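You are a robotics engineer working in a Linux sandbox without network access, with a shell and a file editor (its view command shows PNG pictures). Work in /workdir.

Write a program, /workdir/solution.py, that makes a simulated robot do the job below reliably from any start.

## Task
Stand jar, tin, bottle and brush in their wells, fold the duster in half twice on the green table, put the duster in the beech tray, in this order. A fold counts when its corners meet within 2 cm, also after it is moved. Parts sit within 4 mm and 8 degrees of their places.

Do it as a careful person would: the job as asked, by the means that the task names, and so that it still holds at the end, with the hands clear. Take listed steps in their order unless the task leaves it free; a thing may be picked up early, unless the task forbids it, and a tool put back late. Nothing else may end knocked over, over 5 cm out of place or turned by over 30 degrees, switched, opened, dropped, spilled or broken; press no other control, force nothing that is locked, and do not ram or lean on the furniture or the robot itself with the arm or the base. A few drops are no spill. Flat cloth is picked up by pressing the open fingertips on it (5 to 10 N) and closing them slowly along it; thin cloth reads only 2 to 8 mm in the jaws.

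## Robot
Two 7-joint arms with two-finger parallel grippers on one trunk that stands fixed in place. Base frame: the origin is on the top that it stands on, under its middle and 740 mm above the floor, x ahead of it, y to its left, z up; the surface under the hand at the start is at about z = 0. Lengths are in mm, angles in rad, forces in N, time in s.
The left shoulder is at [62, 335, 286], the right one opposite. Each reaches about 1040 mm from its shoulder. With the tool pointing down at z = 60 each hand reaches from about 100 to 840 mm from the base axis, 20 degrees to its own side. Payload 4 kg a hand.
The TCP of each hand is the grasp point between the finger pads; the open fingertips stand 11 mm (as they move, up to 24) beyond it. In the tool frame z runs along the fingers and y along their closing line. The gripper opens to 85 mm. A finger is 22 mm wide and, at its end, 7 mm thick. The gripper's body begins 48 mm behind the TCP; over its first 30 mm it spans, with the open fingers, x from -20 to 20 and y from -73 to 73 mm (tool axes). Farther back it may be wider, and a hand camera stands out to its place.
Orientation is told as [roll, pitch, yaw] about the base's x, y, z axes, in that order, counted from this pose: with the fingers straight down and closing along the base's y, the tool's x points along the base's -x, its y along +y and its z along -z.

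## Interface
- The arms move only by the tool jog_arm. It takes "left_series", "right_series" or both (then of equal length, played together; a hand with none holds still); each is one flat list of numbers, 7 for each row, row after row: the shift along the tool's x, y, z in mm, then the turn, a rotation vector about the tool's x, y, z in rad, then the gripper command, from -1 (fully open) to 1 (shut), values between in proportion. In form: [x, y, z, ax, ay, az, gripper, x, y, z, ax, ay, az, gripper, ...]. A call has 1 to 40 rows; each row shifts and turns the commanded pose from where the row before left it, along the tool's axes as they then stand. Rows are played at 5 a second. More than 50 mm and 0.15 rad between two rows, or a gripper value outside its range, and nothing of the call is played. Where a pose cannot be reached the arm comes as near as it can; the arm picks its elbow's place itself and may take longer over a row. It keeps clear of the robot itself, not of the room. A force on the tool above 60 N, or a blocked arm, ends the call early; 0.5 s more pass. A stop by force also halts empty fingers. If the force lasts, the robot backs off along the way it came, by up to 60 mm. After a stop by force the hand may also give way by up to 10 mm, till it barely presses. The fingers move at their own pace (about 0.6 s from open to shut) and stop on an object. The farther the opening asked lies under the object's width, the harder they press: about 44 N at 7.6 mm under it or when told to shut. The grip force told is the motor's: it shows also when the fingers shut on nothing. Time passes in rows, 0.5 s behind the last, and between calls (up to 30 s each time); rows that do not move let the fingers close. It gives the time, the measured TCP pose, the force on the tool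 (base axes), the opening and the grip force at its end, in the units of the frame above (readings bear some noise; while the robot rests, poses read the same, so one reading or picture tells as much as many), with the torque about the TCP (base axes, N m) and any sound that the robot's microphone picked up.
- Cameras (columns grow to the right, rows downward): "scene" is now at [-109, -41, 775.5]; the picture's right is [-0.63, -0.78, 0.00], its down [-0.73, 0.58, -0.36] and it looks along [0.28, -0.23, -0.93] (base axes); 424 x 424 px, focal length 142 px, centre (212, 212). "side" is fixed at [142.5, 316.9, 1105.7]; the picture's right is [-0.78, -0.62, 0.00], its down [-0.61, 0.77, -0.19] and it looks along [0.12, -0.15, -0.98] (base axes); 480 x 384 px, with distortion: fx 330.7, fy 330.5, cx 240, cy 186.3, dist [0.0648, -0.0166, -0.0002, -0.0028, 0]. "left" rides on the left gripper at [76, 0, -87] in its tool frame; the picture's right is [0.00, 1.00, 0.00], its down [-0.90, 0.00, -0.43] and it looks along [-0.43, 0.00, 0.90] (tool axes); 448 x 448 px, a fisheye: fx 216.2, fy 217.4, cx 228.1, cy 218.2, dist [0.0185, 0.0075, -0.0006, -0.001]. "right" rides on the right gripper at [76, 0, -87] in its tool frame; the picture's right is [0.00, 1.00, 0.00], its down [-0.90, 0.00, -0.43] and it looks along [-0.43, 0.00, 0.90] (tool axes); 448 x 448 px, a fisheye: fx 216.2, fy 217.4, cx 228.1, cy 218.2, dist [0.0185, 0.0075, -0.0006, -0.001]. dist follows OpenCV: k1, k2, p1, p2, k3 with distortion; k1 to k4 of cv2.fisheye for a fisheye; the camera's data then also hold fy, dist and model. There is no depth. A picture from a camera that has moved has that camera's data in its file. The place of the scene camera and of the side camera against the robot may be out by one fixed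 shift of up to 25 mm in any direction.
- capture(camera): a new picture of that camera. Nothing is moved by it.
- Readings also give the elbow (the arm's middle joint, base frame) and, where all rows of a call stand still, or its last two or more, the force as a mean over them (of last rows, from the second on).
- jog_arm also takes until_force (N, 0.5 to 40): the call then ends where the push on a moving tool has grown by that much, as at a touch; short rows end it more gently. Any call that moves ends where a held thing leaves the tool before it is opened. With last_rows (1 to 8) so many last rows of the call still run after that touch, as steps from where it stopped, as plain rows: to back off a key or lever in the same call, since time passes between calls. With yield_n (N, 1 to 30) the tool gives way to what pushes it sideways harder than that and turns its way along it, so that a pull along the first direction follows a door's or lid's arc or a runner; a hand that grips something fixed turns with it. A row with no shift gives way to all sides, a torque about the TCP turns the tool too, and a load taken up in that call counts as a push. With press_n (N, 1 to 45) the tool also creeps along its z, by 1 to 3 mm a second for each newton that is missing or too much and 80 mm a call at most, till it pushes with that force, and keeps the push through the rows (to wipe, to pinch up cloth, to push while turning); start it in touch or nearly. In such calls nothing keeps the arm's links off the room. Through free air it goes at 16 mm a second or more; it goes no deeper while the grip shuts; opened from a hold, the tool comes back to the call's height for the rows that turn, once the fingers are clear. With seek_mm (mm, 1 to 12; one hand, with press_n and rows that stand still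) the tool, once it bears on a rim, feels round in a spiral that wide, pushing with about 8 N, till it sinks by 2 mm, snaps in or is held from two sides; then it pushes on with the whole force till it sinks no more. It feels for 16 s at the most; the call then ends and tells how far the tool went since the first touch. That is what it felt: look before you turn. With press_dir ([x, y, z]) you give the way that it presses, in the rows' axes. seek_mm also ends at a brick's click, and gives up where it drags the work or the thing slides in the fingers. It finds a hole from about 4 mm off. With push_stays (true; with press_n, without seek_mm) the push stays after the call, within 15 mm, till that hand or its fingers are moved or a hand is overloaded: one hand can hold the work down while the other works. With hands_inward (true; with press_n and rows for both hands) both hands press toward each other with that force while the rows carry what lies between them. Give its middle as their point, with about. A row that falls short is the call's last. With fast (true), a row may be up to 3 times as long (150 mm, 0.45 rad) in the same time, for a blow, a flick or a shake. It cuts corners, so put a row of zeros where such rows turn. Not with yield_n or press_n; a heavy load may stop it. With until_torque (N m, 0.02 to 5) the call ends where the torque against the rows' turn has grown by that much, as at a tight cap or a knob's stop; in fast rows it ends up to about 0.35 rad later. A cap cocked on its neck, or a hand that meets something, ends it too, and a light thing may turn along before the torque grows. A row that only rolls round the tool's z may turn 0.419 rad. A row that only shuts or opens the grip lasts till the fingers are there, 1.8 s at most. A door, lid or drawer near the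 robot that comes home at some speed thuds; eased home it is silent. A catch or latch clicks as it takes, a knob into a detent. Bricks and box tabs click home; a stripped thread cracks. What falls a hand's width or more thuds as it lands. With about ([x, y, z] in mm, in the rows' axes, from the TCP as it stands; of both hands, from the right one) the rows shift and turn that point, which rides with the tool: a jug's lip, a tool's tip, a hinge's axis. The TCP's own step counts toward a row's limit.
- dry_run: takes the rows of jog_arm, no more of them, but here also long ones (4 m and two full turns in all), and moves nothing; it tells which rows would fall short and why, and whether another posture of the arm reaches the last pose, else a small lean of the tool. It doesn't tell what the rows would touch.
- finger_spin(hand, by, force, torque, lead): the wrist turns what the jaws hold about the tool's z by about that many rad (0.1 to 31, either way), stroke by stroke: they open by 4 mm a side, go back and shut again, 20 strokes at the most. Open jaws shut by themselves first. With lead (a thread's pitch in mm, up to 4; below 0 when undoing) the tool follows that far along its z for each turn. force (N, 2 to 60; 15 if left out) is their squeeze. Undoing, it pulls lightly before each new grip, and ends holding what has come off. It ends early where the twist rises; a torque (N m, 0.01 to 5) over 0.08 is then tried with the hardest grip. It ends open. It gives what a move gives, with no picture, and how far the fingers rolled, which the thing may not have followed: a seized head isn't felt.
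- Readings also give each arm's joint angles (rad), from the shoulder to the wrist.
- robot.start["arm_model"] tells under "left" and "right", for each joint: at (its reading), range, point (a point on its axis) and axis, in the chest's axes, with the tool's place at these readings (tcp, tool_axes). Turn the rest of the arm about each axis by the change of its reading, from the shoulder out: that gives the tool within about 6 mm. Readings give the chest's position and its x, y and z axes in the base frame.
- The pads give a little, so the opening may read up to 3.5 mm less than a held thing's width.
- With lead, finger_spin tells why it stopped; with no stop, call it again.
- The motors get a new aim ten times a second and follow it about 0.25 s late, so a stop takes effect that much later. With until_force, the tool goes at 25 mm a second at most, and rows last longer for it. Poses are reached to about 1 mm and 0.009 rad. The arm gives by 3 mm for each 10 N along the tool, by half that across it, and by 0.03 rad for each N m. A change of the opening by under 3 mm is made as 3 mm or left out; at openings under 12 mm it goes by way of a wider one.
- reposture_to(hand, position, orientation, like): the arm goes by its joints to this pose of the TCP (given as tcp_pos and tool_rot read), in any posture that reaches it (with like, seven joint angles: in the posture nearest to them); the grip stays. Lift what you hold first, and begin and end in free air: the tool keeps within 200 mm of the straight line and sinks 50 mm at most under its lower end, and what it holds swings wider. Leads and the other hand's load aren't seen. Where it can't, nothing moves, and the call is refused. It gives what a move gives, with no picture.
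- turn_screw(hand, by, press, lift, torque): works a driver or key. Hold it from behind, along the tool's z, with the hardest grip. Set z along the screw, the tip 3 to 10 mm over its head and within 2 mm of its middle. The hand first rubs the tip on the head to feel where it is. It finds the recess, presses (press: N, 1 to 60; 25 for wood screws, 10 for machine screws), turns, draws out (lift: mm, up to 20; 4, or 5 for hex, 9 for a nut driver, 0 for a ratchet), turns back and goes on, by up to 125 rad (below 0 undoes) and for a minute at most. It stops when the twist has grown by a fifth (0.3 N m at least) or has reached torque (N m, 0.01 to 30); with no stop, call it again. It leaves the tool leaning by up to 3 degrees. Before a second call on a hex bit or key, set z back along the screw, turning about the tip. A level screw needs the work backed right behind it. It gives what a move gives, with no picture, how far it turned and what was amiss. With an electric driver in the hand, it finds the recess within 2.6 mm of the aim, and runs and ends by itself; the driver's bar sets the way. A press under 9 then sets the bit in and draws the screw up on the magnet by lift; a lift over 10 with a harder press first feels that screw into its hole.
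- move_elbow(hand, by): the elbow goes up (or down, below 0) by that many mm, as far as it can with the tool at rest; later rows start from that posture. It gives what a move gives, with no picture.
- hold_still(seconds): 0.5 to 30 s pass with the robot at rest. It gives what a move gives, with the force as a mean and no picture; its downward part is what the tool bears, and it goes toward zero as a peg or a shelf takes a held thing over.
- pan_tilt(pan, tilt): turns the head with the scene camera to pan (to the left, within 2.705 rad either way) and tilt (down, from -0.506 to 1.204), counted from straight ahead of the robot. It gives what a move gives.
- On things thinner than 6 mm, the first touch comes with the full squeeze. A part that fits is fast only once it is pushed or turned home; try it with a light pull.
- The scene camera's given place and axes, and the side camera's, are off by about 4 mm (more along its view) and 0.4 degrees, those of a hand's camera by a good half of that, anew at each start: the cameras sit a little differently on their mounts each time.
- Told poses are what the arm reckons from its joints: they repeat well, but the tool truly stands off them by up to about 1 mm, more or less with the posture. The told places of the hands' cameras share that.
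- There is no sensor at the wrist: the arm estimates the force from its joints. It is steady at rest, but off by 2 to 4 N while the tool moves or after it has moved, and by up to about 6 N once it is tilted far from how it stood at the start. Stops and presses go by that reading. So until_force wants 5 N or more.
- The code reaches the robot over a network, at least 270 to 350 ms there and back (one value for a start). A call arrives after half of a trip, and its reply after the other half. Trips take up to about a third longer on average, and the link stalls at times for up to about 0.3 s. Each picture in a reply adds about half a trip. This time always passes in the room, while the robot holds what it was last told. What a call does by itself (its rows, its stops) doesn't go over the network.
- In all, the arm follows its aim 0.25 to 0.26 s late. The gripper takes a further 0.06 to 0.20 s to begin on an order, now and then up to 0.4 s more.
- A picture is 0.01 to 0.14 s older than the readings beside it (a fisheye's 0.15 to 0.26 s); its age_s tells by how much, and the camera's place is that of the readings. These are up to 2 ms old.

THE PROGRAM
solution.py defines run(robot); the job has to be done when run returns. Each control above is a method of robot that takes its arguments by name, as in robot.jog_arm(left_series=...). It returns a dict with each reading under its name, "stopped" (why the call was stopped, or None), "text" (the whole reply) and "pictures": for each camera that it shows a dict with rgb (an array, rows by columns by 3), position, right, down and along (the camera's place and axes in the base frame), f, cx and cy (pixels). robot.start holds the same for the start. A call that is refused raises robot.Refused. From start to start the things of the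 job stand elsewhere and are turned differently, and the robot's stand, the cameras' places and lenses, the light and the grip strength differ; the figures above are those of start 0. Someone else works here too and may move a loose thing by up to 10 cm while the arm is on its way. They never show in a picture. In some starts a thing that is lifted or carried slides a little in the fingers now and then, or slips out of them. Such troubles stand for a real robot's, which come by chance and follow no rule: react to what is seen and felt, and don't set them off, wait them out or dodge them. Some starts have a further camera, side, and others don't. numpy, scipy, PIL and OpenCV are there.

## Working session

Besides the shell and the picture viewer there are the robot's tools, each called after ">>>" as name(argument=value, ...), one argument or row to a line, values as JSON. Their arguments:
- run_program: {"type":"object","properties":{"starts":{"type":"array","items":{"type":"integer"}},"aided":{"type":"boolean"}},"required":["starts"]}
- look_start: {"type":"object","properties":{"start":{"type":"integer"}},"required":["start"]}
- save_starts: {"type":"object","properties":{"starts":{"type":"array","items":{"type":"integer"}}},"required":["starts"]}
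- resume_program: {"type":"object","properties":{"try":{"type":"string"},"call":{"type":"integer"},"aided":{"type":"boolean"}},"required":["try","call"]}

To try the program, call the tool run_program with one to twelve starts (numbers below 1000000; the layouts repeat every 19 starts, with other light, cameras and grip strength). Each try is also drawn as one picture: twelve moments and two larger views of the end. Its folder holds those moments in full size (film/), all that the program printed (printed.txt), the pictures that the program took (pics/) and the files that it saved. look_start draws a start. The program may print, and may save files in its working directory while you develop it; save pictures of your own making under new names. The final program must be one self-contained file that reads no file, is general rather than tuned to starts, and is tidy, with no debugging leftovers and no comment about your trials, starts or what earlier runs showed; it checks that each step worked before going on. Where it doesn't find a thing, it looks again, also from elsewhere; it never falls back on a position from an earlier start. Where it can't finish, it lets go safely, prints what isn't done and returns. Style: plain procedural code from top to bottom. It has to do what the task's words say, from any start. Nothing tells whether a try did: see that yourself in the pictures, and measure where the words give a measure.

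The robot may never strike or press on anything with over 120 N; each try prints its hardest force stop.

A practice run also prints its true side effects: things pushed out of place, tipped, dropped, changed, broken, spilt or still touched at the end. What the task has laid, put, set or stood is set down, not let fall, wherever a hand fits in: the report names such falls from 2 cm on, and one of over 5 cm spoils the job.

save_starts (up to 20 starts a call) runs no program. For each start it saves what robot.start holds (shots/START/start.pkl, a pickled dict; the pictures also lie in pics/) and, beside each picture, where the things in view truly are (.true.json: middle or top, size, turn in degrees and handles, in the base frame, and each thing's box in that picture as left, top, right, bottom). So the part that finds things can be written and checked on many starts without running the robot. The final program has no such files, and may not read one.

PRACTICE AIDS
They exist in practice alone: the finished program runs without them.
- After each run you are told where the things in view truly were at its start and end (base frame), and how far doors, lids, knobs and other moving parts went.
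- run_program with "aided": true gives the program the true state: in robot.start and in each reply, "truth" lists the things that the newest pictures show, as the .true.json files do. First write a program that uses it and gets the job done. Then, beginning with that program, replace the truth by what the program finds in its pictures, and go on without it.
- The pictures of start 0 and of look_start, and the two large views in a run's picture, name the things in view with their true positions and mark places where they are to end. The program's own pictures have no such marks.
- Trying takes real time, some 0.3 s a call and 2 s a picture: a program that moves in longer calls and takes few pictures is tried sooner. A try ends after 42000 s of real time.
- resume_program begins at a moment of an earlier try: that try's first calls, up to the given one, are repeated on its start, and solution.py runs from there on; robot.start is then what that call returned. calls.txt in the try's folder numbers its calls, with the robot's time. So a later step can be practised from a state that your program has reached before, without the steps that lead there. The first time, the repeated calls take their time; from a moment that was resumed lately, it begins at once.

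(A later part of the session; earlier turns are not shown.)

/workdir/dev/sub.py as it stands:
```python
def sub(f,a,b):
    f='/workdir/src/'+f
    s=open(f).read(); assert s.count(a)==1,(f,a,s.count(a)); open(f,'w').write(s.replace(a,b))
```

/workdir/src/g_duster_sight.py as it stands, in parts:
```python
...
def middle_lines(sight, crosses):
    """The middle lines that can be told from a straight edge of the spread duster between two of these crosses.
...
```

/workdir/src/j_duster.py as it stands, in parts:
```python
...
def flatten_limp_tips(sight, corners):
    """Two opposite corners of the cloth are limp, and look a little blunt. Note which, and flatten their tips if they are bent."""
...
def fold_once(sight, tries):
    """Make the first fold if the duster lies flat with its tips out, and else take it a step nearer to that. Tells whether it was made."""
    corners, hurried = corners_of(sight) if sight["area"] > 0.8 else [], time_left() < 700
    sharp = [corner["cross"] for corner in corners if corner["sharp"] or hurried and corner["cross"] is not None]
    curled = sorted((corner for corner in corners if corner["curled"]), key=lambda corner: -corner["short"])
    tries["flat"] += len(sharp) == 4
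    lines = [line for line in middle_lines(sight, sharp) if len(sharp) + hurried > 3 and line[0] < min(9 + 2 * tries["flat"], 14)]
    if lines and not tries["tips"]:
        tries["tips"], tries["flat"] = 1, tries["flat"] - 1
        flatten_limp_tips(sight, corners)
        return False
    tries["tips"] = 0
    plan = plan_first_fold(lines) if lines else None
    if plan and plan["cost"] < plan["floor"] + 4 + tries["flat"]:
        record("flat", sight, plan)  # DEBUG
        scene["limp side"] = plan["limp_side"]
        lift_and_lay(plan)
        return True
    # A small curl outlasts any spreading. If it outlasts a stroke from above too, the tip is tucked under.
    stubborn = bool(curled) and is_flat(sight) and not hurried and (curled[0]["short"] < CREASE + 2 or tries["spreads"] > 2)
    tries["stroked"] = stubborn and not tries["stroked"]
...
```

```bash
cd /workdir; cat > /tmp/e.py <<'EOF'
exec(open('/workdir/dev/sub.py').read())
sub('j_duster.py','''    tries["flat"] += len(sharp) == 4
    lines = [line for line in middle_lines(sight, sharp) if len(sharp) + hurried > 3 and line[0] < min(9 + 2 * tries["flat"], 14)]
    if lines and not tries["tips"]:
        tries["tips"], tries["flat"] = 1, tries["flat"] - 1
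        flatten_limp_tips(sight, corners)
        return False
    tries["tips"] = 0
''','''    lines = [line for line in middle_lines(sight, sharp) if len(sharp) + hurried > 3 and line[0] < min(11 + 2 * tries["flat"], 14)]
    tries["tips"] = bool(lines) and not tries["tips"]
    if tries["tips"]:
        flatten_limp_tips(sight, corners)
        return False
    tries["flat"] += len(sharp) == 4
''')
EOF
python3 /tmp/e.py; sh dev/build.sh "src/z_run.py dev/harness.py dev/x63.py"; python3 -c "import ast;ast.parse(open('solution.py').read())"; cat dev/harness.py; cat src/g_duster_sight.py
```

```text
# ================= development harness
import time, pickle, traceback
class Spy:
    def __init__(s,robot):
        s.r=robot; s.start=robot.start; s.Refused=robot.Refused; s.n=0; s.truth=robot.start.get('truth'); s.k=0; s.quiet=False; s.t0=time.time()
    def __getattr__(s,name):
        f=getattr(s.r,name)
        def g(**k):
            r=f(**k); s.n+=1
            if r.get('truth'): s.truth=r['truth']
            odd=[l for l in r['text'].split('\n') if not l.startswith(('left_','right_','chest','head','time','left joints','right joints','truth'))and l.strip() and 'as much as was asked' not in l and 'sank and bears' not in l]
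            if name=='capture':
                s.k+=1
                if not s.quiet: print(f'   [{s.n}] picture v{s.k:03d} {k["camera"]}')
                pickle.dump(dict(picture=r['pictures'][k['camera']],camera=k['camera'],truth=r.get('truth'),readings={a:b for a,b in arm['readings'].items() if a not in('pictures','truth')},
                                 scene={a:b for a,b in scene.items() if 'views' not in a}),open(f'v{s.k:03d}.pkl','wb'))
            elif odd and name!='dry_run': print(f'   [{s.n}] {name} t={r.get("time_s")}',[o[:200] for o in odd])
            return r
        return g
def truth(name):
    T=arm['robot'].truth; T=T['things'] if isinstance(T,dict) else T
    for t in T:
        if name in t['name'] and 'centre' in t: return t
def show(h):
    r=arm['readings']; print('   ',h,r[h+'_tcp_pos'],r[h+'_tool_rot'],'F',r[h+'_contact_force'],'open',r[h+'_opening'],'ff',r[h+'_finger_force'],r[h+'_joint angles'],'elbow off',round(float(norm(elbow_and_wrist(h,pose_of(h))[0]-r[h+'_elbow']))))
def clock(tag=''): print(f'   == {tag} call {arm["robot"].n} sim {arm["readings"]["time_s"]} wall {time.time()-arm["robot"].t0:.0f}')

import builtins
_log=open('log.txt','w')
def print(*a,**k):
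    """everything goes to log.txt; only marked lines to the console"""
    builtins.print(*a,file=_log,flush=True)
    if a and isinstance(a[0],str) and a[0].startswith(('TROUBLE','Not ','!')): builtins.print(*a)
def resume(robot,run,k):
    """take up the scene of an earlier run's k-th picture"""
    spy=Spy(robot); arm['robot']=spy; note(robot.start)
    scene.update(pickle.load(open(f'/workdir/runs/{run}/v{k:03d}.pkl','rb'))['scene'])
    for h in HANDS: arm[h,'opening'],arm[h,'load'],arm[h,'missed']=opening_of(h),NO_LOAD,[]
    return spy
def true_corners():
    t=truth('duster') if arm['robot'].truth else None
    return None if t is None else np.array(t['own_corners'])
def report(sight):
    C=true_corners(); k=arm['robot'].k
    print(f'sight v{k:03d} t={arm["readings"]["time_s"]:.0f} area {sight["area"]:.2f} whole {sight["whole"]}',[(round(c[0],2),c[1][:2].round().tolist()) for c in sight['crosses']])
    if C is not None: print('   true',C.round().tolist(),truth('duster')['lies_open'],'gaps',[round(float(norm(C[i]-C[j]))) for i in range(4) for j in range(i)])
    cv2.imwrite(f's{k:03d}.png',draw_sight(sight,C))
def draw_sight(sight,C=None):
    P=sight['points']; im=sample(sight['view']['rgb'],project(sight['view'],P)).clip(0,255).astype(np.uint8)[::-1,::-1,::-1].copy()
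    px=lambda p:tuple(int(round(v)) for v in ((P[-1,-1]-p)[1::-1]/2))
    for p in sight['outline'][::3]: im[px(p)[::-1]]=(0,255,255)
    for k,t in enumerate(sight['traces'][:3]):
        if len(t)>20: cv2.polylines(im,[np.array([px(p) for p in t])],False,((0,160,0),(0,140,255),(0,0,0))[k],1); cv2.putText(im,str(4*len(t)-4),px(t[len(t)//2]),0,.35,(0,255,255))
    for s,p,arms in sight['crosses']:
        for a in arms: cv2.line(im,px(p),px(p+a*16),(0,0,255),1)
        cv2.putText(im,f'{s:.1f}',px(p-arms.sum(0)*25),0,.35,(255,255,255))
    for q in (C if C is not None else []): cv2.circle(im,px(q),2,(255,0,255),-1)
    return im
# end of shared
def closeup(point,name,hands=HANDS,slant=0.0,side=None,dist=140,half=45):
    v=look_at(point,dist,list(hands),slant=slant,side=side); c=project(v,point); r=half*v['f']/norm(point-v['position'])
    g=np.stack(np.meshgrid(np.linspace(-r,r,300),np.linspace(-r,r,300)),-1)+c
    im=bgr8(sample(v['rgb'],g))
    C=true_corners()
    for q in (C if C is not None else []): cv2.circle(im,tuple(int(x) for x in (project(v,q)-c+r)/r*150),2,(255,0,255),-1)
    cv2.putText(im,name,(2,12),0,.45,(255,255,255)); arm.setdefault('crops',[]).append(im); save_crops(); return v
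def bgr8(im): return np.clip(im,0,255).astype(np.uint8)[...,::-1].copy()
def save_crops(n=5):
    ims=list(arm['crops'])
    while len(ims)%n: ims.append(ims[0]*0)
    cv2.imwrite('/workdir/out/crops.png' if False else 'crops.png',np.vstack([np.hstack(ims[k:k+n]) for k in range(0,len(ims),n)]))

import json
def gaps():
    C=true_corners(); return [] if C is None else [round(float(norm(C[i]-C[j]))) for i in range(4) for j in range(i)]
def shot(tag,cam,point,half=170,n=5):
    v=capture(cam); c=project(v,point); r=half*v['f']/norm(point-v['position'])
    g=np.stack(np.meshgrid(np.linspace(-r,r,300),np.linspace(-r,r,300)),-1)
    flip=-1 if v['axes'][2,1]>0 else 1
    im=bgr8(sample(v['rgb'],flip*g+c))
    cv2.putText(im,tag,(2,12),0,.45,(0,255,255)); arm.setdefault('crops',[]).append(im); save_crops(n)
def rel(tag,way,look=True):
    if look: capture('scene')
    C=true_corners(); m=C.mean(0); a=across(way)
    print('!',tag,' '.join(f'({(c-m)@way:.0f},{(c-m)@a:.0f},z{c[2]:.0f})' for c in C),[opening_of(h) for h in HANDS])
def plain(x):
    if isinstance(x,dict): return {k:plain(v) for k,v in x.items() if k not in('paths','take','path','lines')}
    if isinstance(x,(list,tuple)): return [plain(v) for v in x]
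    if isinstance(x,np.bool_): return bool(x)
    return np.round(x,3).tolist() if isinstance(x,(np.ndarray,np.floating)) else x
OUT=[]; CAP=1300
class Enough(BaseException): pass
def flat_code(C):
    m=C.mean(0); return '['+','.join(f"{norm((c-m)[:2])-200:.0f}z{c[2]:.0f}" for c in C[[1,3]])+']'
def record(stage,sight,m,smoothed=False):
    if stage==0 and arm['readings']['time_s']>CAP: raise Enough
    C=true_corners(); p=arm.get('plan') or {}
    d=dict(stage=stage,v=arm['robot'].k,call=arm['robot'].n,t=arm['readings']['time_s'],area=sight['area'],smoothed=smoothed,C=None if C is None else C.tolist(),m=plain(m),plan=plain(p),lifted=arm.get('lifted'),shut=arm.get('shut'),tray=bool(ground(sight['box'][0])==TRAY_FLOOR))
    if stage==2:
        d.update(judge=plain(arm.pop('judge',None)),last=scene['last fold'].tolist(),box=plain(np.r_[sight['box'][0][:2],sight['box'][1:]]),traybox=plain(np.r_[scene['solids']['tray'][0][0][:2],scene['solids']['tray'][0][1]]),var=arm.get('var'))
        if 'path' in p: d.update(endlean=plain(lean_of(p['path'][1][-1])),takelean=plain(lean_of(p['take'][1])))
    if 'paths' in p: d['leans']=[lean_of(p['paths'][h][1][-1]).round(2).tolist() for h in HANDS]; d['swing']=float(wrap(angle_of(p['lines'][-1])-angle_of(p['lines'][0]))); d['takeleans']=[lean_of(p['take'][h][1]).round(2).tolist() for h in HANDS]
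    open('rec.jsonl','a').write(json.dumps(d,default=float)+'\n')
    g=gaps()
    if stage==2: OUT.append(('t' if d['tray'] else 'q')+(str(max(g)) if g else '')+f'/{min(m["gap"],99):.0f}')
    elif stage in('curled','turned','rises','stroked'):
        if g: OUT.append(stage[0].upper()+flat_code(C))
    elif g and stage!=0: OUT.append(f'F{d["t"]:.0f}' if stage=='flat' else ('x' if m is None else 'h')+str(sorted(g)[1]))
def held(tag,hand,way):
    if arm['robot'].truth:
        capture('scene'); C=true_corners()
        if C is not None:
            C=C-tips_of(pose_of(hand)); a=across(way)
            print(tag,' '.join(f'({c@way:.0f},{c@a:.0f},{c[2]:.0f})' for c in C),opening_of(hand))


# ---------------------------------------------------------------- seeing the duster

# The duster is a square with a white stripe along each edge; near each corner two stripes cross.
DUSTER, HEM = 312.0, 24.0
CROSSES_APART = DUSTER - 2 * HEM
# How far a flat tip is seen to reach beyond its cross, and how much shorter it is at least when it is bent, or curled over.
TIP_REACH, BENT, CURLED = 32.5, 2.0, 7.0
STRIPE_ANGLES = np.radians(np.arange(0, 180, 5))
# The gap that is taken to lie between the corners when one of them is turned over.
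UNSURE_GAP = 25.0


def slid(image, offset):
    """The image of a 2 mm grid, read at this offset from each of its points."""
    matrix = np.float32([[1, 0, offset[1] / 2], [0, 1, offset[0] / 2]])
    return cv2.warpAffine(image, matrix, image.shape[::-1], flags=cv2.INTER_LINEAR | cv2.WARP_INVERSE_MAP)


def read_at(sight, image, points):
    """The values of one of the sight's images at these points."""
    return sample(image, (np.asarray(points) - sight["points"][0, 0])[..., 1::-1] / 2)


def stripes_of(rgb, blue):
    """For each direction, how surely each point lies on a white stripe with blue cloth beside it."""
    red = np.log(rgb[..., 0] + 6)
    warmth = red - np.log(rgb[..., 2] + 6)
    maps = []
    for way in heading(STRIPE_ANGLES):
        lines = [sum(slid(image, way * s) for s in (-4, 0, 4)) / 3 for image in (red, warmth, blue)]
        reds, warmths, blues = ([slid(line, across(way) * s) for s in (-10, 10)] for line in lines)
        maps.append(np.clip((lines[0] - np.maximum(*reds)) / 0.3, 0, 1) * np.maximum(*blues)
                    * np.clip((lines[1] - np.minimum(*warmths) - 0.1) / 0.2, 0, 1) * above(-lines[1], -0.25, 0.05))
    return np.array(maps, np.float32)


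def follow_stripe(sight, ridges, point, angle):
    """Points along the stripe from this point on, in this direction, 4 mm apart."""
    turns, asides = (a.ravel() for a in np.meshgrid(np.radians([0, -5, 5, -10, 10, -15, 15]), [0, -1, 1]))
    points, last_seen = [point], 0
    while len(points) - last_seen < 6 and len(points) < 85:
        ways = heading(angle + turns)
        steps = points[-1] + 4 * ways + across(ways) * asides[:, None]
        row, column = np.clip((steps - sight["points"][0, 0])[:, :2].T / 2, 0, len(sight["points"]) - 1)
        layer = np.round((angle + turns) / STRIPE_ANGLES[1]) % len(STRIPE_ANGLES)
        scores = ndimage.map_coordinates(ridges, [layer, row, column], order=1)
        best = np.argmax(scores - 0.25 * np.abs(turns) - 0.01 * np.abs(asides)) if scores.max() > 0.33 else 0
        points.append(steps[best])
        angle += turns[best] / 2
        if scores[best] > 0.33:
            last_seen = len(points) - 1
    return points[:last_seen + 1]


def straight_part(trace):
    """The longest part of a trace that keeps to one direction."""
    ways = unit(trace[4:] - trace[:-4])
    for count in range(min(len(ways), int(DUSTER / 4) - 2), 0, -1):
        for first in range(len(ways) - count + 1):
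            part = trace[first:first + count + 4]
            if (ways[first:first + count] @ unit(part[-1] - part[0])).min() > 0.85:
                return part
    return trace


def traces_of(sight):
    """The visible pieces of stripe, longest first, each as a row of points 4 mm apart."""
    ridges = np.array([cv2.GaussianBlur(layer, (0, 0), 1.3) for layer in sight["stripes"]])
    strength = ridges.max(0) * ndimage.binary_dilation(sight["mask"], iterations=3)
    unused, traces = np.ones_like(strength), []
    for _ in range(30):
        index = np.unravel_index(np.argmax(strength * unused), strength.shape)
        if strength[index] * unused[index] < 0.55:
            break
        angle = np.angle(np.sum(ridges[(slice(None), *index)] ** 2 * np.exp(2j * STRIPE_ANGLES))) / 2
        point = at_height(sight["points"][index])
        trace = follow_stripe(sight, ridges, point, angle + np.pi)[::-1] + follow_stripe(sight, ridges, point, angle)[1:]
        trace = straight_part(np.array(trace))
        if len(trace) > 10 and read_at(sight, unused, trace).mean() > 0.4 and read_at(sight, strength, trace).mean() > 0.55:
            traces.append(trace)
        for near in (point, *trace):
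            cv2.circle(unused, tuple(int(v) for v in np.round((near - sight["points"][0, 0])[1::-1] / 2)), 4, 0, -1)
    return sorted(traces, key=len, reverse=True)


def crosses_of(sight):
    """The corners that lie open, best first: (score, the cross's place, the two directions of its long arms)."""
    stripes, count = sight["stripes"], len(STRIPE_ANGLES)
    arms = []
    for index, way in enumerate(heading(np.r_[STRIPE_ANGLES, STRIPE_ANGLES + np.pi])):
        exact = stripes[index % count]
        loose = ndimage.maximum_filter(np.max([stripes[(index + turn_by) % count] for turn_by in (-2, 0, 2)], 0), 3)
        long_arm = (slid(loose, way * 30) + slid(loose, way * 44)) / 2
        arms.append((slid(exact, way * -14) + 0.02) * (slid(exact, way * 14) + 0.02) * (0.15 + 0.85 * long_arm)
                    * (1 - 0.8 * slid(exact, way * -36)))
    scores = np.array([(arms[index] * arms[(index + count // 2) % (2 * count)]) ** 0.25 for index in range(2 * count)])
    best, turns = scores.max(0) * sight["mask"], scores.argmax(0)
    crosses = []
    while best.max() > 0.5 and len(crosses) < 5:
        index = np.unravel_index(np.argmax(best), best.shape)
        distance = norm(sight["points"] - sight["points"][index])
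        weights = np.maximum(best - 0.6 * best[index], 0) * (distance < 7)
        way = heading(turns[index] * np.pi / count)
        crosses.append((float(best[index]), at_height(np.tensordot(weights, sight["points"], 2) / weights.sum()),
                        np.array([way, across(way)])))
        best = best * (distance > 18)
    return crosses


def read_duster(view, middle, z=3.0):
    """What a view shows of the duster: its outline, its stripes and its open corners. None if it is not there."""
    points = grid(middle, 320, 2, z)
    pixels = project(view, points)
    seen = sample(view["free"], pixels) > 0.9
    blue = (sample(view["blue"], pixels) * (seen & (box_distance(points, scene["table"]) < 80))).astype(np.float32)
    sight = {"points": points, "view": view, "stripes": stripes_of(sample(view["rgb"], pixels), blue)}
    disc = cv2.getStructuringElement(cv2.MORPH_ELLIPSE, (9, 9))
    mask = cv2.morphologyEx(cv2.medianBlur((blue > 0.5).astype(np.uint8), 3), cv2.MORPH_CLOSE, disc)
    sight["mask"] = mask = ndimage.binary_fill_holes(largest_part(mask))
    sight["area"] = 4.0 * mask.sum() / DUSTER ** 2
    if sight["area"] < 0.05:
        return None
    sight["whole"] = seen[ndimage.binary_dilation(mask, iterations=3)].all() and not (mask[[0, -1]].any() or mask[:, [0, -1]].any())
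    sight["outline"] = at_height(points[mask & ~ndimage.binary_erosion(mask)])
    centre, size, degrees = cv2.minAreaRect(sight["outline"][:, :2].astype(np.float32))
    sight["box"] = at_height(centre), math.radians(degrees), *size
    sight["crosses"], sight["traces"] = crosses_of(sight), traces_of(sight)
    return sight


def look_at_duster(distance, thickness):
    """Look straight down on all of the duster."""
    sight = None
    for attempt in range(4):
        middle = scene["solids"]["duster"][0][0]
        view = look_at(middle, distance + 40 * attempt)
        sight = read_duster(view, middle, thickness + ground(middle))
        if sight is None:
            find_duster(sweep_table(), scene["table"][0], 750)
            continue
        scene["solids"]["duster"] = sight["box"], 60.0
        if sight["whole"] and norm(sight["box"][0] - middle) < distance / 4:
            break
    if sight is None:
        raise Trouble("the duster cannot be made out")
    report(sight)  # DEBUG
    return sight


def extent(sight, start, way, breadth=30.0):
    """How far the duster reaches from a point along a direction."""
    lines = start + across(way) * np.linspace(-breadth / 2, breadth / 2, 7)[:, None, None] + way * np.arange(0.5, 330)[:, None]
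    return read_at(sight, sight["mask"].astype(np.float32), lines).sum(-1).mean()


def stripe_at(sight, point, way, reach=20.0):
    """How far along `way` from the point a stripe runs across; NaN if none does."""
    steps = np.arange(-reach, reach + 0.5)
    layers = (round(angle_of(across(way)) / STRIPE_ANGLES[1]) + np.arange(-3, 4)) % len(STRIPE_ANGLES)
    lines = point + across(way) * np.linspace(-10, 10, 5)[:, None, None] + way * steps[:, None]
    values = read_at(sight, sight["stripes"][layers].max(0), lines).mean(0)
    weights = np.maximum(values - 0.5 * values.max(), 0) * (np.abs(steps - steps[np.argmax(values)]) < 8)
    return weights @ steps / weights.sum() if values.max() > 0.35 else np.nan


def tip_reach(sight, start, outward):
    """How far a corner of the duster reaches from a point on its diagonal."""
    lines = start + outward * np.arange(0.5, 90)[:, None] + across(outward) * np.linspace(-14, 14, 15)[:, None, None]
    return read_at(sight, ndimage.gaussian_filter(sight["mask"].astype(np.float32), 0.5), lines).sum(-1).max()


def corners_of(sight):
    """The four corners of the duster's outline, in turn.

    Each tells: the way outward, its cross if that lies open, where its tip should be and how far short of that the cloth ends,
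    and whether it is sharp or curled over. Where it hangs over the table's edge it counts as sharp.
    """
    middle, angle, *size = sight["box"]
    sides, corners = heading(angle + np.array([0, np.pi / 2])), []
    for diagonal in heading(angle + np.pi / 4 + np.arange(4) * np.pi / 2):
        tip = middle + np.sign(sides @ diagonal) * size / 2 @ sides
        crosses = [(place, -unit(ways.sum(0)), TIP_REACH) for _, place, ways in sight["crosses"]
                   if norm(place + diagonal * 38 - tip) < 26 and ways.sum(0) @ diagonal < -1.2]
        start, outward, reach = crosses[0] if crosses else (tip - diagonal * 80, diagonal, 76.0)
        tip, short = start + outward * reach, reach - tip_reach(sight, start, outward)
        overhangs = box_distance(tip, scene["table"]) > 2
        corners.append(dict(outward=outward, cross=start if crosses else None, tip=tip, short=short,
                            sharp=bool(crosses) and short > -9 and (short < CURLED or overhangs),
                            curled=CURLED + 5 * (not crosses) <= short < 50 and not overhangs))
    print("corners", [(c["tip"][:2].round().tolist(), round(float(c["short"]), 1), c["cross"] is not None) for c in corners])  # DEBUG
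    return corners


def look_at_cross(cross, outward, level):
    """Look closely and straight down on a cross. Gives what is seen and the cross's place in that, or None."""
    try:
        close = read_duster(look_at(at_height(cross + outward * 14, level), 135), cross, level)
    except Trouble:
        return None
    for _, place, ways in close["crosses"] if close else []:
        if norm(place - cross) < 15 and ways.sum(0) @ outward < -1:
            return close, place
    return None


def look_at_tip(sight, corner):
    """A corner of the spread duster as a close look shows it, if it does."""
    cross, outward = corner["cross"], corner["outward"]
    scene["solids"]["duster"] = sight["box"], 15.0
    found = None if cross is None else look_at_cross(cross, outward, ground(cross) + 2.0)
    if found is None:
        return corner
    close, cross = found
    print("close", round(corner["short"], 1), round(TIP_REACH - tip_reach(close, cross, outward), 1))  # DEBUG
    return dict(corner, tip=cross + outward * TIP_REACH, short=TIP_REACH - tip_reach(close, cross, outward))


def is_flat(sight):
    """Whether the duster has the outline that it should have when it is spread."""
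    return sight["area"] > 0.87 and 285 < min(sight["box"][2:]) and max(sight["box"][2:]) < 340


def middle_lines(sight, crosses):
    """The middle lines that can be told from a straight edge of the spread duster between two of these crosses.

    Each is: how far it is in doubt, its points on the two side stripes, and the way from the straight edge to it.
    """
    lines = []
    for a, b in itertools.combinations(crosses, 2):
        if abs(norm(b - a) - CROSSES_APART) > 9:
            continue
        middle, along = (a + b) / 2, unit(b - a)
        inward = across(along) * np.sign(across(along) @ (sight["box"][0] - middle))
        places = middle + along * np.array([-70, 0, 70])[:, None] + inward * np.array([0, CROSSES_APART])[:, None, None]
        near, far = (np.array([stripe_at(sight, place, inward, 30) for place in row]) for row in places)
        far[box_distance(places[1], scene["table"]) > -8] = 0
        points = np.array([a, b]) + inward * (CROSSES_APART / 2 + np.mean(near) / 2 + np.minimum(far[[0, 2], None], 0) / 4)
        if np.isnan(points).any():
            continue
        sides = np.array([stripe_at(sight, point, way) for point, way in zip(points, (-along, along))])
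        points = points + np.array([-along, along]) * np.nan_to_num(sides)[:, None]
        hems = np.array([extent(sight, point, way) for point, way in zip(points, (-along, along))])
        doubts = [np.abs(near).max(), np.abs(far).max() / 2, abs(norm(b - a) - CROSSES_APART), abs(sides.sum()) / 2,
                  np.abs(hems - HEM).max() / 2]
        print("line", near.round(1), far.round(1), round(norm(b - a)), sides.round(1), hems.round(1))  # DEBUG
        if not np.isnan(doubts).any():
            lines.append((max(doubts), points, inward))
    return lines


def half_of(sight):
    """Measure the duster after one fold. None if it does not look like that."""
    middle, angle, length, width = sight["box"]
    if not (0.43 < sight["area"] < 0.6 and 295 < max(length, width) < 345 and 140 < min(length, width) < 195):
        return None
    for inward in heading(angle + np.array([0, np.pi]) + np.pi / 2 * (length > width)):
        points = middle - inward * 54 + across(inward) * np.array([-90, 90])[:, None]
        points = points + inward * np.array([[stripe_at(sight, point, inward, 25)] for point in points])
        if not np.isnan(points).any():
            break
    else:
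        return None
    base, along = points.mean(0), unit(points[1] - points[0])
    inward = -across(along)
    depths, hems = (np.array([extent(sight, base + along * s, way) for s in (-105, 0, 105)]) for way in (inward, -inward))
    ends = np.array([[extent(sight, base + inward * s, way) for way in (-along, along)] for s in (25, 100)])
    sides = np.array([[stripe_at(sight, base + inward * s + way * CROSSES_APART / 2, way) for way in (-along, along)] for s in (25, 100)])
    shifts = (ends[:, 1] - ends[:, 0]) / 2
    half = dict(inward=inward, hem=base + along * shifts[0] - inward * (hems[1] - 1.5),
                fold=base + along * shifts[1] + inward * depths[1], depths=depths, hems=hems, ends=ends, sides=sides)
    half["error"] = max(2 * np.abs(depths - (CROSSES_APART / 2 - 1)).max(), np.abs(ends.sum(1) - DUSTER).max())
    print("half", depths.round(1), hems.round(1), ends.round(1).tolist(), sides.round(1).tolist())  # DEBUG
    return half


def is_quarter(sight):
    """Whether the duster has the outline that it should have after two folds."""
    return 0.19 < sight["area"] < 0.35 and 135 < min(sight["box"][2:]) and max(sight["box"][2:]) < 200


def open_corner(sight):
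    """The top layer's cross after two folds, and the directions of its two long arms. None if that corner is turned over."""
    for _, cross, arms in sight["crosses"]:
        if norm(cross + 54 * arms.sum(0) - sight["box"][0]) < 28:
            asides = np.nan_to_num([stripe_at(sight, cross + 90 * way, side) for way, side in (arms, arms[::-1])])
            return cross, unit(90 * arms + asides[:, None] * arms[::-1])
    return None


def cloth_round(view, middle):
    """The points round this one, and level with it, at which a view shows the duster."""
    points = grid(middle, 70, 1.0, middle[2])
    blue = ndimage.binary_opening(cv2.GaussianBlur(sample(view["blue"], project(view, points)), (0, 0), 1) > 0.5)
    labels = ndimage.label(blue)[0]
    return points[blue & (np.bincount(labels.ravel())[labels] > 40)]


def judge_corner(sight):
    """Look closely at the open corner of the twice folded duster: the estimated gap between its four tips, and the top one's rise.

    A lower layer that is too long shows beyond the top one. One that is too short is hidden, but then the top layer is
    too long from its cross to the fold. A tip that stands up seems to reach farther when it is seen at a slant.
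    """
    if not is_quarter(sight):
        return dict(gap=np.inf, rise=0.0)
    corner = open_corner(sight)
    if corner is None:
        return dict(gap=UNSURE_GAP, rise=0.0)
    cross, arms = corner
    scene["solids"]["duster"] = sight["box"], 15.0
    outward, level = -unit(arms.sum(0)), ground(cross) + 6.0
    short = [max(2 * extent(sight, cross, way, 20.0) - CROSSES_APART, 0) for way in arms]
    found = look_at_cross(cross, outward, level)
    if found is None:
        return dict(gap=UNSURE_GAP, rise=0.0)
    cross = at_height(found[1], level)
    cloth = cloth_round(found[0]["view"], cross) - cross
    reaches = cloth @ -arms.T
    long = reaches[reaches.min(1) > -12].max(0, initial=0) - HEM
    diagonal = (cloth @ outward).max(initial=0)
    blunt = max(long.sum() + 2 * HEM - math.sqrt(2) * diagonal, 0)
    view = look_at(cross + outward * HEM, 160, slant=0.75, side=angle_of(-outward))
    ray = cross + outward * diagonal - view["position"]
    rise = (((cloth_round(view, cross) - cross) @ outward).max(initial=0) - diagonal) / max(ray @ outward / -ray[2], 0.4)
    arm["judge"] = dict(short=short, long=long, diagonal=diagonal, blunt=blunt, rise=rise, cross=cross, arms=arms)  # DEBUG
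    print("judge", np.round(short), long.round(1), round(blunt, 1), round(rise, 1))  # DEBUG
    gap = math.hypot(*(np.maximum(long, 0) + short), blunt / 2, 0.85 * max(rise + 5, 0))
    return dict(gap=gap, rise=rise, tip=cross + outward * TIP_REACH, outward=outward)
```

>>> run_program(
  starts=[99,100,102,104,105,108,109,110,112,114,116,117],
  aided=true,
)

```text
start 99: the program ran to its end; ended at 1530 s after 471 calls; force stops 0; side effects: none; picture: runs/147_start99/film.png
truly, at the start (base frame, mm): oak holder middle [187.0, -29.0, 14.0], turned 81.0 degrees; beeswax jar middle [317.0, 249.0, 27.0], turned 160.0 degrees; polish tin middle [261.0, -27.0, 19.0], turned -89.0 degrees; oil bottle middle [365.0, 43.0, 50.0], turned -15.0 degrees; stubby brush middle [337.0, 142.0, 53.0], turned -23.0 degrees; duster middle [113.0, 668.0, 25.0], its own corners [[68.0, 668.0, 2.0], [96.0, 756.0, 5.0], [167.0, 745.0, 1.0], [87.0, 558.0, 11.0]], 19% lying open; green table top [65.0, 160.0, 0.0], turned 90.0 degrees; beech tray top [326.0, 701.0, 4.0], turned 74.0 degrees; polish board middle [345.0, 80.0, 4.0], turned 90.0 degrees; beech tray middle [326.0, 701.0, 13.0], turned 74.0 degrees
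truly, at the end (base frame, mm): oak holder middle [187.0, -29.0, 14.0], turned 82.0 degrees; beeswax jar middle [177.0, -97.0, 35.0], turned -164.0 degrees; polish tin middle [186.0, -43.0, 43.0], turned -161.0 degrees; oil bottle middle [192.0, 6.0, 50.0], turned 21.0 degrees; stubby brush middle [198.0, 49.0, 53.0], turned 7.0 degrees; duster middle [215.0, -347.0, 12.0], its own corners [[189.0, -455.0, 7.0], [276.0, -267.0, 22.0], [185.0, -201.0, 25.0], [247.0, -467.0, 1.0]], 27% lying open; green table top [65.0, 160.0, 0.0], turned 90.0 degrees; beech tray top [326.0, 701.0, 4.0], turned 74.0 degrees; beech tray middle [326.0, 701.0, 13.0], turned 74.0 degrees
! I446 s0(-18z1>4z1) R[19z1,15z1] b3(-2z1>2z2,0.0) C[20z1,18z2] T[-34z6,-33z1] R[11z1,21z2] b2(-1z7>-2z1,1.8) b0(-7z1>0z1,0.0) F1113 h15 ! cap

start 100: the program ran to its end; ended at 1555 s after 454 calls; force stops 0; side effects: none; picture: runs/147_start100/film.png
truly, at the start (base frame, mm): oak holder middle [272.0, 97.0, 14.0], turned 70.0 degrees; beeswax jar middle [467.0, 270.0, 27.0], turned 82.0 degrees; polish tin middle [341.0, 59.0, 19.0], turned 87.0 degrees; oil bottle middle [479.0, 38.0, 50.0], turned 8.0 degrees; stubby brush middle [469.0, 143.0, 53.0], turned 90.0 degrees; duster middle [218.0, 718.0, 23.0], its own corners [[170.0, 733.0, 5.0], [242.0, 806.0, 3.0], [288.0, 788.0, 1.0], [250.0, 594.0, 14.0]], 23% lying open; green table top [165.0, 210.0, 0.0], turned 90.0 degrees; beech tray top [390.0, 714.0, 4.0], turned 89.0 degrees; polish board middle [441.0, 125.0, 4.0], turned 90.0 degrees; beech tray middle [390.0, 714.0, 13.0], turned 89.0 degrees
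truly, at the end (base frame, mm): oak holder middle [272.0, 98.0, 14.0], turned 70.0 degrees; beeswax jar middle [248.0, 34.0, 35.0], turned 137.0 degrees; polish tin middle [267.0, 86.0, 43.0], turned -133.0 degrees; oil bottle middle [284.0, 131.0, 50.0], turned -73.0 degrees; stubby brush middle [299.0, 171.0, 53.0], turned 8.0 degrees; duster middle [289.0, -240.0, 7.0], its own corners [[264.0, -54.0, 12.0], [476.0, -278.0, 1.0], [220.0, -421.0, 3.0], [268.0, -131.0, 2.0]], 61% lying open; green table top [165.0, 210.0, 0.0], turned 90.0 degrees; beech tray top [390.0, 714.0, 4.0], turned 89.0 degrees
! I243 ! s3(-24z1>-16z1) C[15z1,-1z1] T[-38z4,-46z12] b3(-13z12>1z6,1.6) s3(-19z1>-20z1) C[5z-5,3z1] T[-42z3,-46z11] b3(-12z11>1z6,1.6) R[11z1,17z1] F988 h10 q14/19 t17/17 cap

start 102: the program ran to its end; ended at 1549 s after 451 calls; force stops 0; side effects: none; picture: runs/147_start102/film.png
truly, at the start (base frame, mm): oak holder middle [109.0, 128.0, 14.0], turned -171.0 degrees; beeswax jar middle [309.0, 179.0, 27.0], turned -73.0 degrees; polish tin middle [390.0, -52.0, 19.0], turned -92.0 degrees; oil bottle middle [265.0, -71.0, 50.0], turned 40.0 degrees; stubby brush middle [318.0, 40.0, 53.0], turned 86.0 degrees; duster middle [62.0, 687.0, 24.0], its own corners [[11.0, 692.0, 1.0], [72.0, 765.0, 4.0], [138.0, 742.0, 3.0], [6.0, 599.0, 15.0]], 19% lying open; green table top [15.0, 110.0, 0.0], turned 90.0 degrees; beech tray top [280.0, 555.0, 4.0], turned 90.0 degrees; beech tray middle [280.0, 555.0, 13.0], turned 90.0 degrees; polish board middle [289.0, 24.0, 4.0], turned 86.0 degrees
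truly, at the end (base frame, mm): oak holder middle [111.0, 131.0, 14.0], turned -174.0 degrees; beeswax jar middle [180.0, 139.0, 35.0], turned 23.0 degrees; polish tin middle [125.0, 133.0, 43.0], turned 3.0 degrees; oil bottle middle [77.0, 127.0, 50.0], turned 1.0 degrees; stubby brush middle [33.0, 123.0, 53.0], turned 33.0 degrees; duster middle [204.0, -124.0, 7.0], its own corners [[294.0, -79.0, 10.0], [165.0, 50.0, 22.0], [364.0, -162.0, 4.0], [162.0, -331.0, 11.0]], 53% lying open; green table top [15.0, 110.0, 0.0], turned 90.0 degrees; beech tray top [280.0, 555.0, 4.0], turned 90.0 degrees; beech tray middle [280.0, 555.0, 13.0], turned 90.0 degrees
! I417 R[14z9,17z4] F1094 h11 q15/11 t20/18 b0(1z23>1z23,None) t20/18 ! cap

start 104: the program ran to its end; ended at 1627 s after 484 calls; force stops 0; side effects: none; picture: runs/147_start104/film.png
truly, at the start (base frame, mm): oak holder middle [246.0, 18.0, 14.0], turned 58.0 degrees; beeswax jar middle [361.0, -27.0, 35.0], turned 114.0 degrees; polish tin middle [276.0, -83.0, 43.0], turned -30.0 degrees; oil bottle middle [410.0, -137.0, 15.0], turned -135.0 degrees; stubby brush middle [435.0, -33.0, 53.0], turned -133.0 degrees; duster middle [639.0, 600.0, 24.0], its own corners [[613.0, 649.0, 6.0], [717.0, 640.0, 4.0], [720.0, 562.0, 1.0], [525.0, 562.0, 11.0]], 20% lying open; green table top [230.0, 209.0, 0.0], turned 45.0 degrees; beech tray top [736.0, 378.0, 4.0], turned 44.0 degrees; polish board middle [371.0, -46.0, 4.0], turned 45.0 degrees; beech tray middle [736.0, 378.0, 13.0], turned 44.0 degrees
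truly, at the end (base frame, mm): oak holder middle [246.0, 18.0, 14.0], turned 58.0 degrees; beeswax jar middle [209.0, -40.0, 35.0], turned 157.0 degrees; polish tin middle [239.0, 7.0, 43.0], turned 72.0 degrees; oil bottle middle [265.0, 48.0, 50.0], turned -93.0 degrees; stubby brush middle [289.0, 84.0, 53.0], turned -121.0 degrees; duster middle [513.0, 177.0, 3.0], its own corners [[294.0, 168.0, 7.0], [505.0, 374.0, 1.0], [722.0, 187.0, 1.0], [529.0, -36.0, 1.0]], 94% lying open; green table top [230.0, 209.0, 0.0], turned 45.0 degrees; beech tray top [736.0, 378.0, 4.0], turned 44.0 degrees
! I259 s1(-33z1>-13z4) C[-23z4,5z2] T[-48z19,-43z3] s3(-19z1>3z1) s1(-23z1>-23z1) C[1z1,14z1] T[-55z17,-47z3] b1(-20z17>-3z10,1.9) s1(-69z10>-0z8) C[-28z8,-1z1] T[-59z18,-48z3] s1(-26z18>-7z21) b1(-7z21>0z12,1.7) s1(-19z1>-19z1) C[-2z1,13z1] T[-51z15,-44z3] b1(-14z15>-0z7,1.9) cap

start 105: the program ran to its end; ended at 1534 s after 444 calls; force stops 0; side effects: none; picture: runs/147_start105/film.png
truly, at the start (base frame, mm): oak holder middle [293.0, 153.0, 14.0], turned -73.0 degrees; beeswax jar middle [402.0, 289.0, 27.0], turned 87.0 degrees; polish tin middle [470.0, 110.0, 43.0], turned -38.0 degrees; oil bottle middle [433.0, 44.0, 50.0], turned -130.0 degrees; stubby brush middle [466.0, 185.0, 53.0], turned -175.0 degrees; duster middle [189.0, 670.0, 23.0], its own corners [[146.0, 665.0, 1.0], [183.0, 769.0, 8.0], [246.0, 734.0, 1.0], [150.0, 624.0, 1.0]], 16% lying open; green table top [165.0, 210.0, 0.0], turned 90.0 degrees; beech tray top [425.0, 692.0, 4.0], turned 76.0 degrees; polish board middle [444.0, 139.0, 4.0], turned 87.0 degrees; beech tray middle [425.0, 692.0, 13.0], turned 76.0 degrees
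truly, at the end (base frame, mm): oak holder middle [293.0, 153.0, 14.0], turned -73.0 degrees; beeswax jar middle [273.0, 219.0, 35.0], turned -16.0 degrees; polish tin middle [289.0, 167.0, 43.0], turned -141.0 degrees; oil bottle middle [303.0, 121.0, 50.0], turned -68.0 degrees; stubby brush middle [316.0, 78.0, 53.0], turned -113.0 degrees; duster middle [334.0, -201.0, 10.0], its own corners [[456.0, -242.0, 5.0], [294.0, -114.0, 35.0], [258.0, -130.0, 8.0], [254.0, -225.0, 7.0]], 39% lying open; green table top [165.0, 210.0, 0.0], turned 90.0 degrees; beech tray top [425.0, 692.0, 4.0], turned 76.0 degrees
! I184 s0(-45z1>-15z1) ! R[16z1,11z1] F639 h15 ! s3(-5z1>15z1) R[18z1,18z1] F961 h24 cap

start 108: the program ran to its end; ended at 1522 s after 451 calls; force stops 0; side effects: none; picture: runs/147_start108/film.png
truly, at the start (base frame, mm): oak holder middle [175.0, 33.0, 14.0], turned 45.0 degrees; beeswax jar middle [358.0, 249.0, 27.0], turned -24.0 degrees; polish tin middle [446.0, 177.0, 19.0], turned 89.0 degrees; oil bottle middle [339.0, 0.0, 50.0], turned 166.0 degrees; stubby brush middle [373.0, 98.0, 53.0], turned 90.0 degrees; duster middle [106.0, 713.0, 21.0], its own corners [[63.0, 708.0, 1.0], [71.0, 816.0, 23.0], [171.0, 782.0, 1.0], [77.0, 671.0, 1.0]], 19% lying open; green table top [65.0, 160.0, 0.0], turned 90.0 degrees; beech tray top [331.0, 608.0, 4.0], turned 92.0 degrees; polish board middle [345.0, 80.0, 4.0], turned 90.0 degrees; beech tray middle [331.0, 608.0, 13.0], turned 92.0 degrees
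truly, at the end (base frame, mm): oak holder middle [175.0, 33.0, 14.0], turned 45.0 degrees; beeswax jar middle [127.0, -16.0, 35.0], turned -8.0 degrees; polish tin middle [166.0, 23.0, 43.0], turned -158.0 degrees; oil bottle middle [200.0, 59.0, 50.0], turned 166.0 degrees; stubby brush middle [230.0, 88.0, 53.0], turned 75.0 degrees; duster middle [348.0, -329.0, 9.0], its own corners [[435.0, -513.0, 1.0], [282.0, -307.0, 1.0], [248.0, -147.0, 9.0], [425.0, -238.0, 5.0]], 44% lying open; green table top [65.0, 160.0, 0.0], turned 90.0 degrees; beech tray top [331.0, 608.0, 4.0], turned 92.0 degrees; beech tray middle [331.0, 608.0, 13.0], turned 92.0 degrees
! I246 R[21z1,18z1] b2(-4z23>-4z23,None) F667 h13 ! s3(-14z1>-4z1) R[20z2,18z1] F1033 h6 q9/11 t25/23 cap

start 109: the program ran to its end; ended at 1532 s after 438 calls; force stops 0; side effects: none; picture: runs/147_start109/film.png
truly, at the start (base frame, mm): oak holder middle [111.0, 64.0, 14.0], turned -89.0 degrees; beeswax jar middle [230.0, 290.0, 27.0], turned -69.0 degrees; polish tin middle [336.0, 175.0, 43.0], turned -179.0 degrees; oil bottle middle [339.0, 46.0, 50.0], turned 66.0 degrees; stubby brush middle [275.0, 163.0, 53.0], turned 134.0 degrees; duster middle [-6.0, 765.0, 20.0], its own corners [[-46.0, 794.0, 1.0], [27.0, 856.0, 7.0], [96.0, 798.0, 1.0], [-65.0, 727.0, 1.0]], 19% lying open; green table top [15.0, 210.0, 0.0], turned 90.0 degrees; beech tray top [263.0, 720.0, 4.0], turned 81.0 degrees; polish board middle [295.0, 130.0, 4.0], turned 90.0 degrees; beech tray middle [263.0, 720.0, 13.0], turned 81.0 degrees
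truly, at the end (base frame, mm): oak holder middle [111.0, 64.0, 14.0], turned -89.0 degrees; beeswax jar middle [109.0, 133.0, 35.0], turned 96.0 degrees; polish tin middle [111.0, 78.0, 43.0], turned -148.0 degrees; oil bottle middle [111.0, 29.0, 50.0], turned 68.0 degrees; stubby brush middle [112.0, -14.0, 53.0], turned 119.0 degrees; duster middle [285.0, -185.0, 3.0], its own corners [[436.0, -339.0, -10.0], [440.0, -33.0, 6.0], [148.0, -31.0, 5.0], [225.0, -274.0, 2.0]], 89% lying open; green table top [15.0, 210.0, 0.0], turned 90.0 degrees; beech tray top [263.0, 720.0, 4.0], turned 81.0 degrees; beech tray middle [263.0, 720.0, 13.0], turned 81.0 degrees
! I232 s0(-22z1>-22z1) s3(-15z10>-15z10) C[11z-8,2z10] T[-38z8,-39z1] cap

start 110: the program ran to its end; ended at 1562 s after 487 calls; force stops 0; side effects: none; picture: runs/147_start110/film.png
truly, at the start (base frame, mm): oak holder middle [134.0, 60.0, 14.0], turned -60.0 degrees; beeswax jar middle [304.0, -90.0, 35.0], turned 16.0 degrees; polish tin middle [141.0, -168.0, 43.0], turned -113.0 degrees; oil bottle middle [277.0, -203.0, 15.0], turned 44.0 degrees; stubby brush middle [358.0, -14.0, 45.0], turned -95.0 degrees; duster middle [507.0, 472.0, 26.0], its own corners [[464.0, 505.0, 1.0], [573.0, 539.0, 9.0], [604.0, 497.0, 1.0], [409.0, 470.0, 1.0]], 18% lying open; green table top [88.0, 138.0, 0.0], turned 45.0 degrees; beech tray top [637.0, 301.0, 4.0], turned 42.0 degrees; polish board middle [231.0, -119.0, 4.0], turned 43.0 degrees; beech tray middle [637.0, 301.0, 13.0], turned 42.0 degrees
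truly, at the end (base frame, mm): oak holder middle [135.0, 61.0, 14.0], turned -60.0 degrees; beeswax jar middle [101.0, 122.0, 35.0], turned 17.0 degrees; polish tin middle [129.0, 74.0, 43.0], turned 141.0 degrees; oil bottle middle [153.0, 31.0, 50.0], turned 99.0 degrees; stubby brush middle [174.0, -7.0, 53.0], turned -110.0 degrees; duster middle [351.0, 183.0, 2.0], its own corners [[542.0, 75.0, 1.0], [243.0, -6.0, 1.0], [168.0, 293.0, 1.0], [457.0, 371.0, 3.0]], 97% lying open; green table top [88.0, 138.0, 0.0], turned 45.0 degrees; beech tray top [637.0, 301.0, 4.0], turned 42.0 degrees
! I257 s1(-13z6>-6z6) R[9z6,12z-17] b3(-10z-17>-10z-17,None) s3(-6z1>11z1) R[17z7,20z1] F646 h9 q19/14 ! q19/12 ! q19/14 t46/50 s1(-8z1>0z1) R[16z2,11z3] F1241 h28 R[18z1,15z4] cap

start 112: the program ran to its end; ended at 1553 s after 480 calls; force stops 0; side effects: none; picture: runs/147_start112/film.png
truly, at the start (base frame, mm): oak holder middle [278.0, 169.0, 14.0], turned 98.0 degrees; beeswax jar middle [402.0, 336.0, 27.0], turned -117.0 degrees; polish tin middle [478.0, 134.0, 43.0], turned -93.0 degrees; oil bottle middle [414.0, 95.0, 50.0], turned -146.0 degrees; stubby brush middle [362.0, 177.0, 45.0], turned -1.0 degrees; duster middle [140.0, 771.0, 24.0], its own corners [[81.0, 776.0, 1.0], [164.0, 864.0, 1.0], [203.0, 836.0, 1.0], [162.0, 642.0, 1.0]], 22% lying open; green table top [165.0, 260.0, 0.0], turned 90.0 degrees; beech tray top [410.0, 760.0, 4.0], turned 86.0 degrees; beech tray middle [410.0, 760.0, 13.0], turned 86.0 degrees; polish board middle [449.0, 177.0, 4.0], turned 86.0 degrees
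truly, at the end (base frame, mm): oak holder middle [278.0, 169.0, 14.0], turned 98.0 degrees; beeswax jar middle [288.0, 101.0, 35.0], turned -50.0 degrees; polish tin middle [280.0, 155.0, 43.0], turned -40.0 degrees; oil bottle middle [274.0, 203.0, 50.0], turned -94.0 degrees; stubby brush middle [268.0, 246.0, 53.0], turned 52.0 degrees; duster middle [421.0, -142.0, 3.0], its own corners [[281.0, -308.0, 8.0], [577.0, -272.0, 14.0], [563.0, 20.0, 1.0], [257.0, 0.0, 1.0]], 96% lying open; green table top [165.0, 260.0, 0.0], turned 90.0 degrees; beech tray top [410.0, 760.0, 4.0], turned 86.0 degrees
! I226 ! s1(-34z1>-17z1) s1(-38z1>-19z1) s3(-33z7>-33z7) C[-24z1,-0z7] T[-69z23,-46z9] s1(-56z23>-1z22) b1(-1z22>-2z11,0.0) s3(-21z10>31z7) s1(-69z1>-69z1) C[-10z1,-2z7] T[-61z9,-45z1] b3(-1z1>-2z1,0.0) s3(-25z1>-21z1) C[0z13,-1z1] T[-52z17,-53z14] b3(-21z14>-2z7,1.6) R[6z14,14z1] b3(-0z1>-0z1,0.0) b1(-11z14>-11z14,None) cap

start 114: the program ran to its end; ended at 1531 s after 451 calls; force stops 0; side effects: none; picture: runs/147_start114/film.png
truly, at the start (base frame, mm): oak holder middle [177.0, 73.0, 14.0], turned -39.0 degrees; beeswax jar middle [340.0, -3.0, 27.0], turned 108.0 degrees; polish tin middle [149.0, -131.0, 43.0], turned -45.0 degrees; oil bottle middle [254.0, -228.0, 15.0], turned -135.0 degrees; stubby brush middle [270.0, -52.0, 53.0], turned 97.0 degrees; duster middle [434.0, 460.0, 25.0], its own corners [[389.0, 485.0, 1.0], [495.0, 543.0, 7.0], [527.0, 482.0, 1.0], [379.0, 440.0, 1.0]], 17% lying open; green table top [88.0, 138.0, 0.0], turned 45.0 degrees; beech tray top [647.0, 341.0, 4.0], turned 63.0 degrees; polish board middle [230.0, -117.0, 4.0], turned 45.0 degrees; beech tray middle [647.0, 341.0,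 13.0], turned 63.0 degrees
truly, at the end (base frame, mm): oak holder middle [177.0, 73.0, 14.0], turned -39.0 degrees; beeswax jar middle [122.0, 118.0, 35.0], turned 84.0 degrees; polish tin middle [167.0, 81.0, 43.0], turned 6.0 degrees; oil bottle middle [203.0, 51.0, 50.0], turned 87.0 degrees; stubby brush middle [238.0, 24.0, 53.0], turned 117.0 degrees; duster middle [414.0, 117.0, 2.0], its own corners [[592.0, 8.0, -28.0], [516.0, 292.0, 26.0], [225.0, 228.0, 11.0], [329.0, -34.0, 1.0]], 95% lying open; green table top [88.0, 138.0, 0.0], turned 45.0 degrees; beech tray top [647.0, 341.0, 4.0], turned 63.0 degrees
! I247 R[21z5,15z1] F614 h21 s2(-12z1>-10z1) s3(-17z1>-4z8) R[17z1,14z8] F1090 h8 q13/16 t18/20 cap

start 116: the program ran to its end; ended at 1218 s after 364 calls; force stops 0; side effects: none; picture: runs/147_start116/film.png
truly, at the start (base frame, mm): oak holder middle [260.0, 60.0, 14.0], turned -51.0 degrees; beeswax jar middle [456.0, 116.0, 35.0], turned -144.0 degrees; polish tin middle [418.0, -67.0, 43.0], turned -46.0 degrees; oil bottle middle [546.0, -15.0, 15.0], turned -92.0 degrees; stubby brush middle [468.0, 34.0, 53.0], turned 96.0 degrees; duster middle [151.0, 599.0, 26.0], its own corners [[111.0, 634.0, 1.0], [185.0, 680.0, 4.0], [239.0, 646.0, 1.0], [103.0, 578.0, 35.0]], 15% lying open; green table top [165.0, 110.0, 0.0], turned 90.0 degrees; beech tray top [426.0, 533.0, 4.0], turned 80.0 degrees; polish board middle [445.0, 30.0, 4.0], turned 90.0 degrees; beech tray middle [426.0, 533.0, 13.0], turned 80.0 degrees
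truly, at the end (base frame, mm): oak holder middle [260.0, 61.0, 14.0], turned -51.0 degrees; beeswax jar middle [217.0, 114.0, 35.0], turned 134.0 degrees; polish tin middle [252.0, 70.0, 43.0], turned -113.0 degrees; oil bottle middle [282.0, 33.0, 50.0], turned -15.0 degrees; stubby brush middle [310.0, -1.0, 53.0], turned 180.0 degrees; duster middle [419.0, 530.0, 8.0], its own corners [[329.0, 477.0, 10.0], [326.0, 482.0, 11.0], [329.0, 476.0, 6.0], [334.0, 477.0, 5.0]], 26% lying open; green table top [165.0, 110.0, 0.0], turned 90.0 degrees; beech tray top [426.0, 533.0, 4.0], turned 80.0 degrees
! I239 ! ! s1(-11z1>38z2) s3(-48z36>4z1) s2(-7z1>1z1) R[18z1,18z1] F987 h9 q19/15 t11/13 DONE1211

start 117: the program ran to its end; ended at 1542 s after 482 calls; force stops 0; side effects: none; picture: runs/147_start117/film.png
truly, at the start (base frame, mm): oak holder middle [223.0, 172.0, 14.0], turned 42.0 degrees; beeswax jar middle [377.0, 208.0, 35.0], turned 90.0 degrees; polish tin middle [500.0, 174.0, 19.0], turned 90.0 degrees; oil bottle middle [436.0, 102.0, 50.0], turned -179.0 degrees; stubby brush middle [427.0, 220.0, 53.0], turned -1.0 degrees; duster middle [172.0, 727.0, 26.0], its own corners [[128.0, 743.0, 1.0], [207.0, 823.0, 6.0], [238.0, 785.0, 1.0], [129.0, 663.0, 1.0]], 18% lying open; green table top [115.0, 210.0, 0.0], turned 90.0 degrees; beech tray top [375.0, 719.0, 4.0], turned 107.0 degrees; polish board middle [395.0, 130.0, 4.0], turned 90.0 degrees; beech tray middle [375.0, 719.0, 13.0], turned 107.0 degrees
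truly, at the end (base frame, mm): oak holder middle [219.0, 167.0, 14.0], turned 42.0 degrees; beeswax jar middle [168.0, 121.0, 35.0], turned 90.0 degrees; polish tin middle [208.0, 158.0, 43.0], turned -22.0 degrees; oil bottle middle [245.0, 190.0, 50.0], turned 177.0 degrees; stubby brush middle [277.0, 219.0, 53.0], turned -43.0 degrees; duster middle [375.0, 719.0, 9.0], its own corners [[463.0, 660.0, 14.0], [458.0, 661.0, 11.0], [470.0, 670.0, 5.0], [449.0, 668.0, 22.0]], 26% lying open; green table top [115.0, 210.0, 0.0], turned 90.0 degrees; beech tray top [375.0, 719.0, 4.0], turned 107.0 degrees
! I614 s1(-28z1>-0z1) C[-8z1,11z4] T[-41z8,-37z7] b1(-7z8>-8z1,2.0) s1(-11z10>-3z10) R[9z10,16z5] ! F1304 h13 q16/16 b3(0z10>-11z17,0.0) q20/14 t27/15 cap
```

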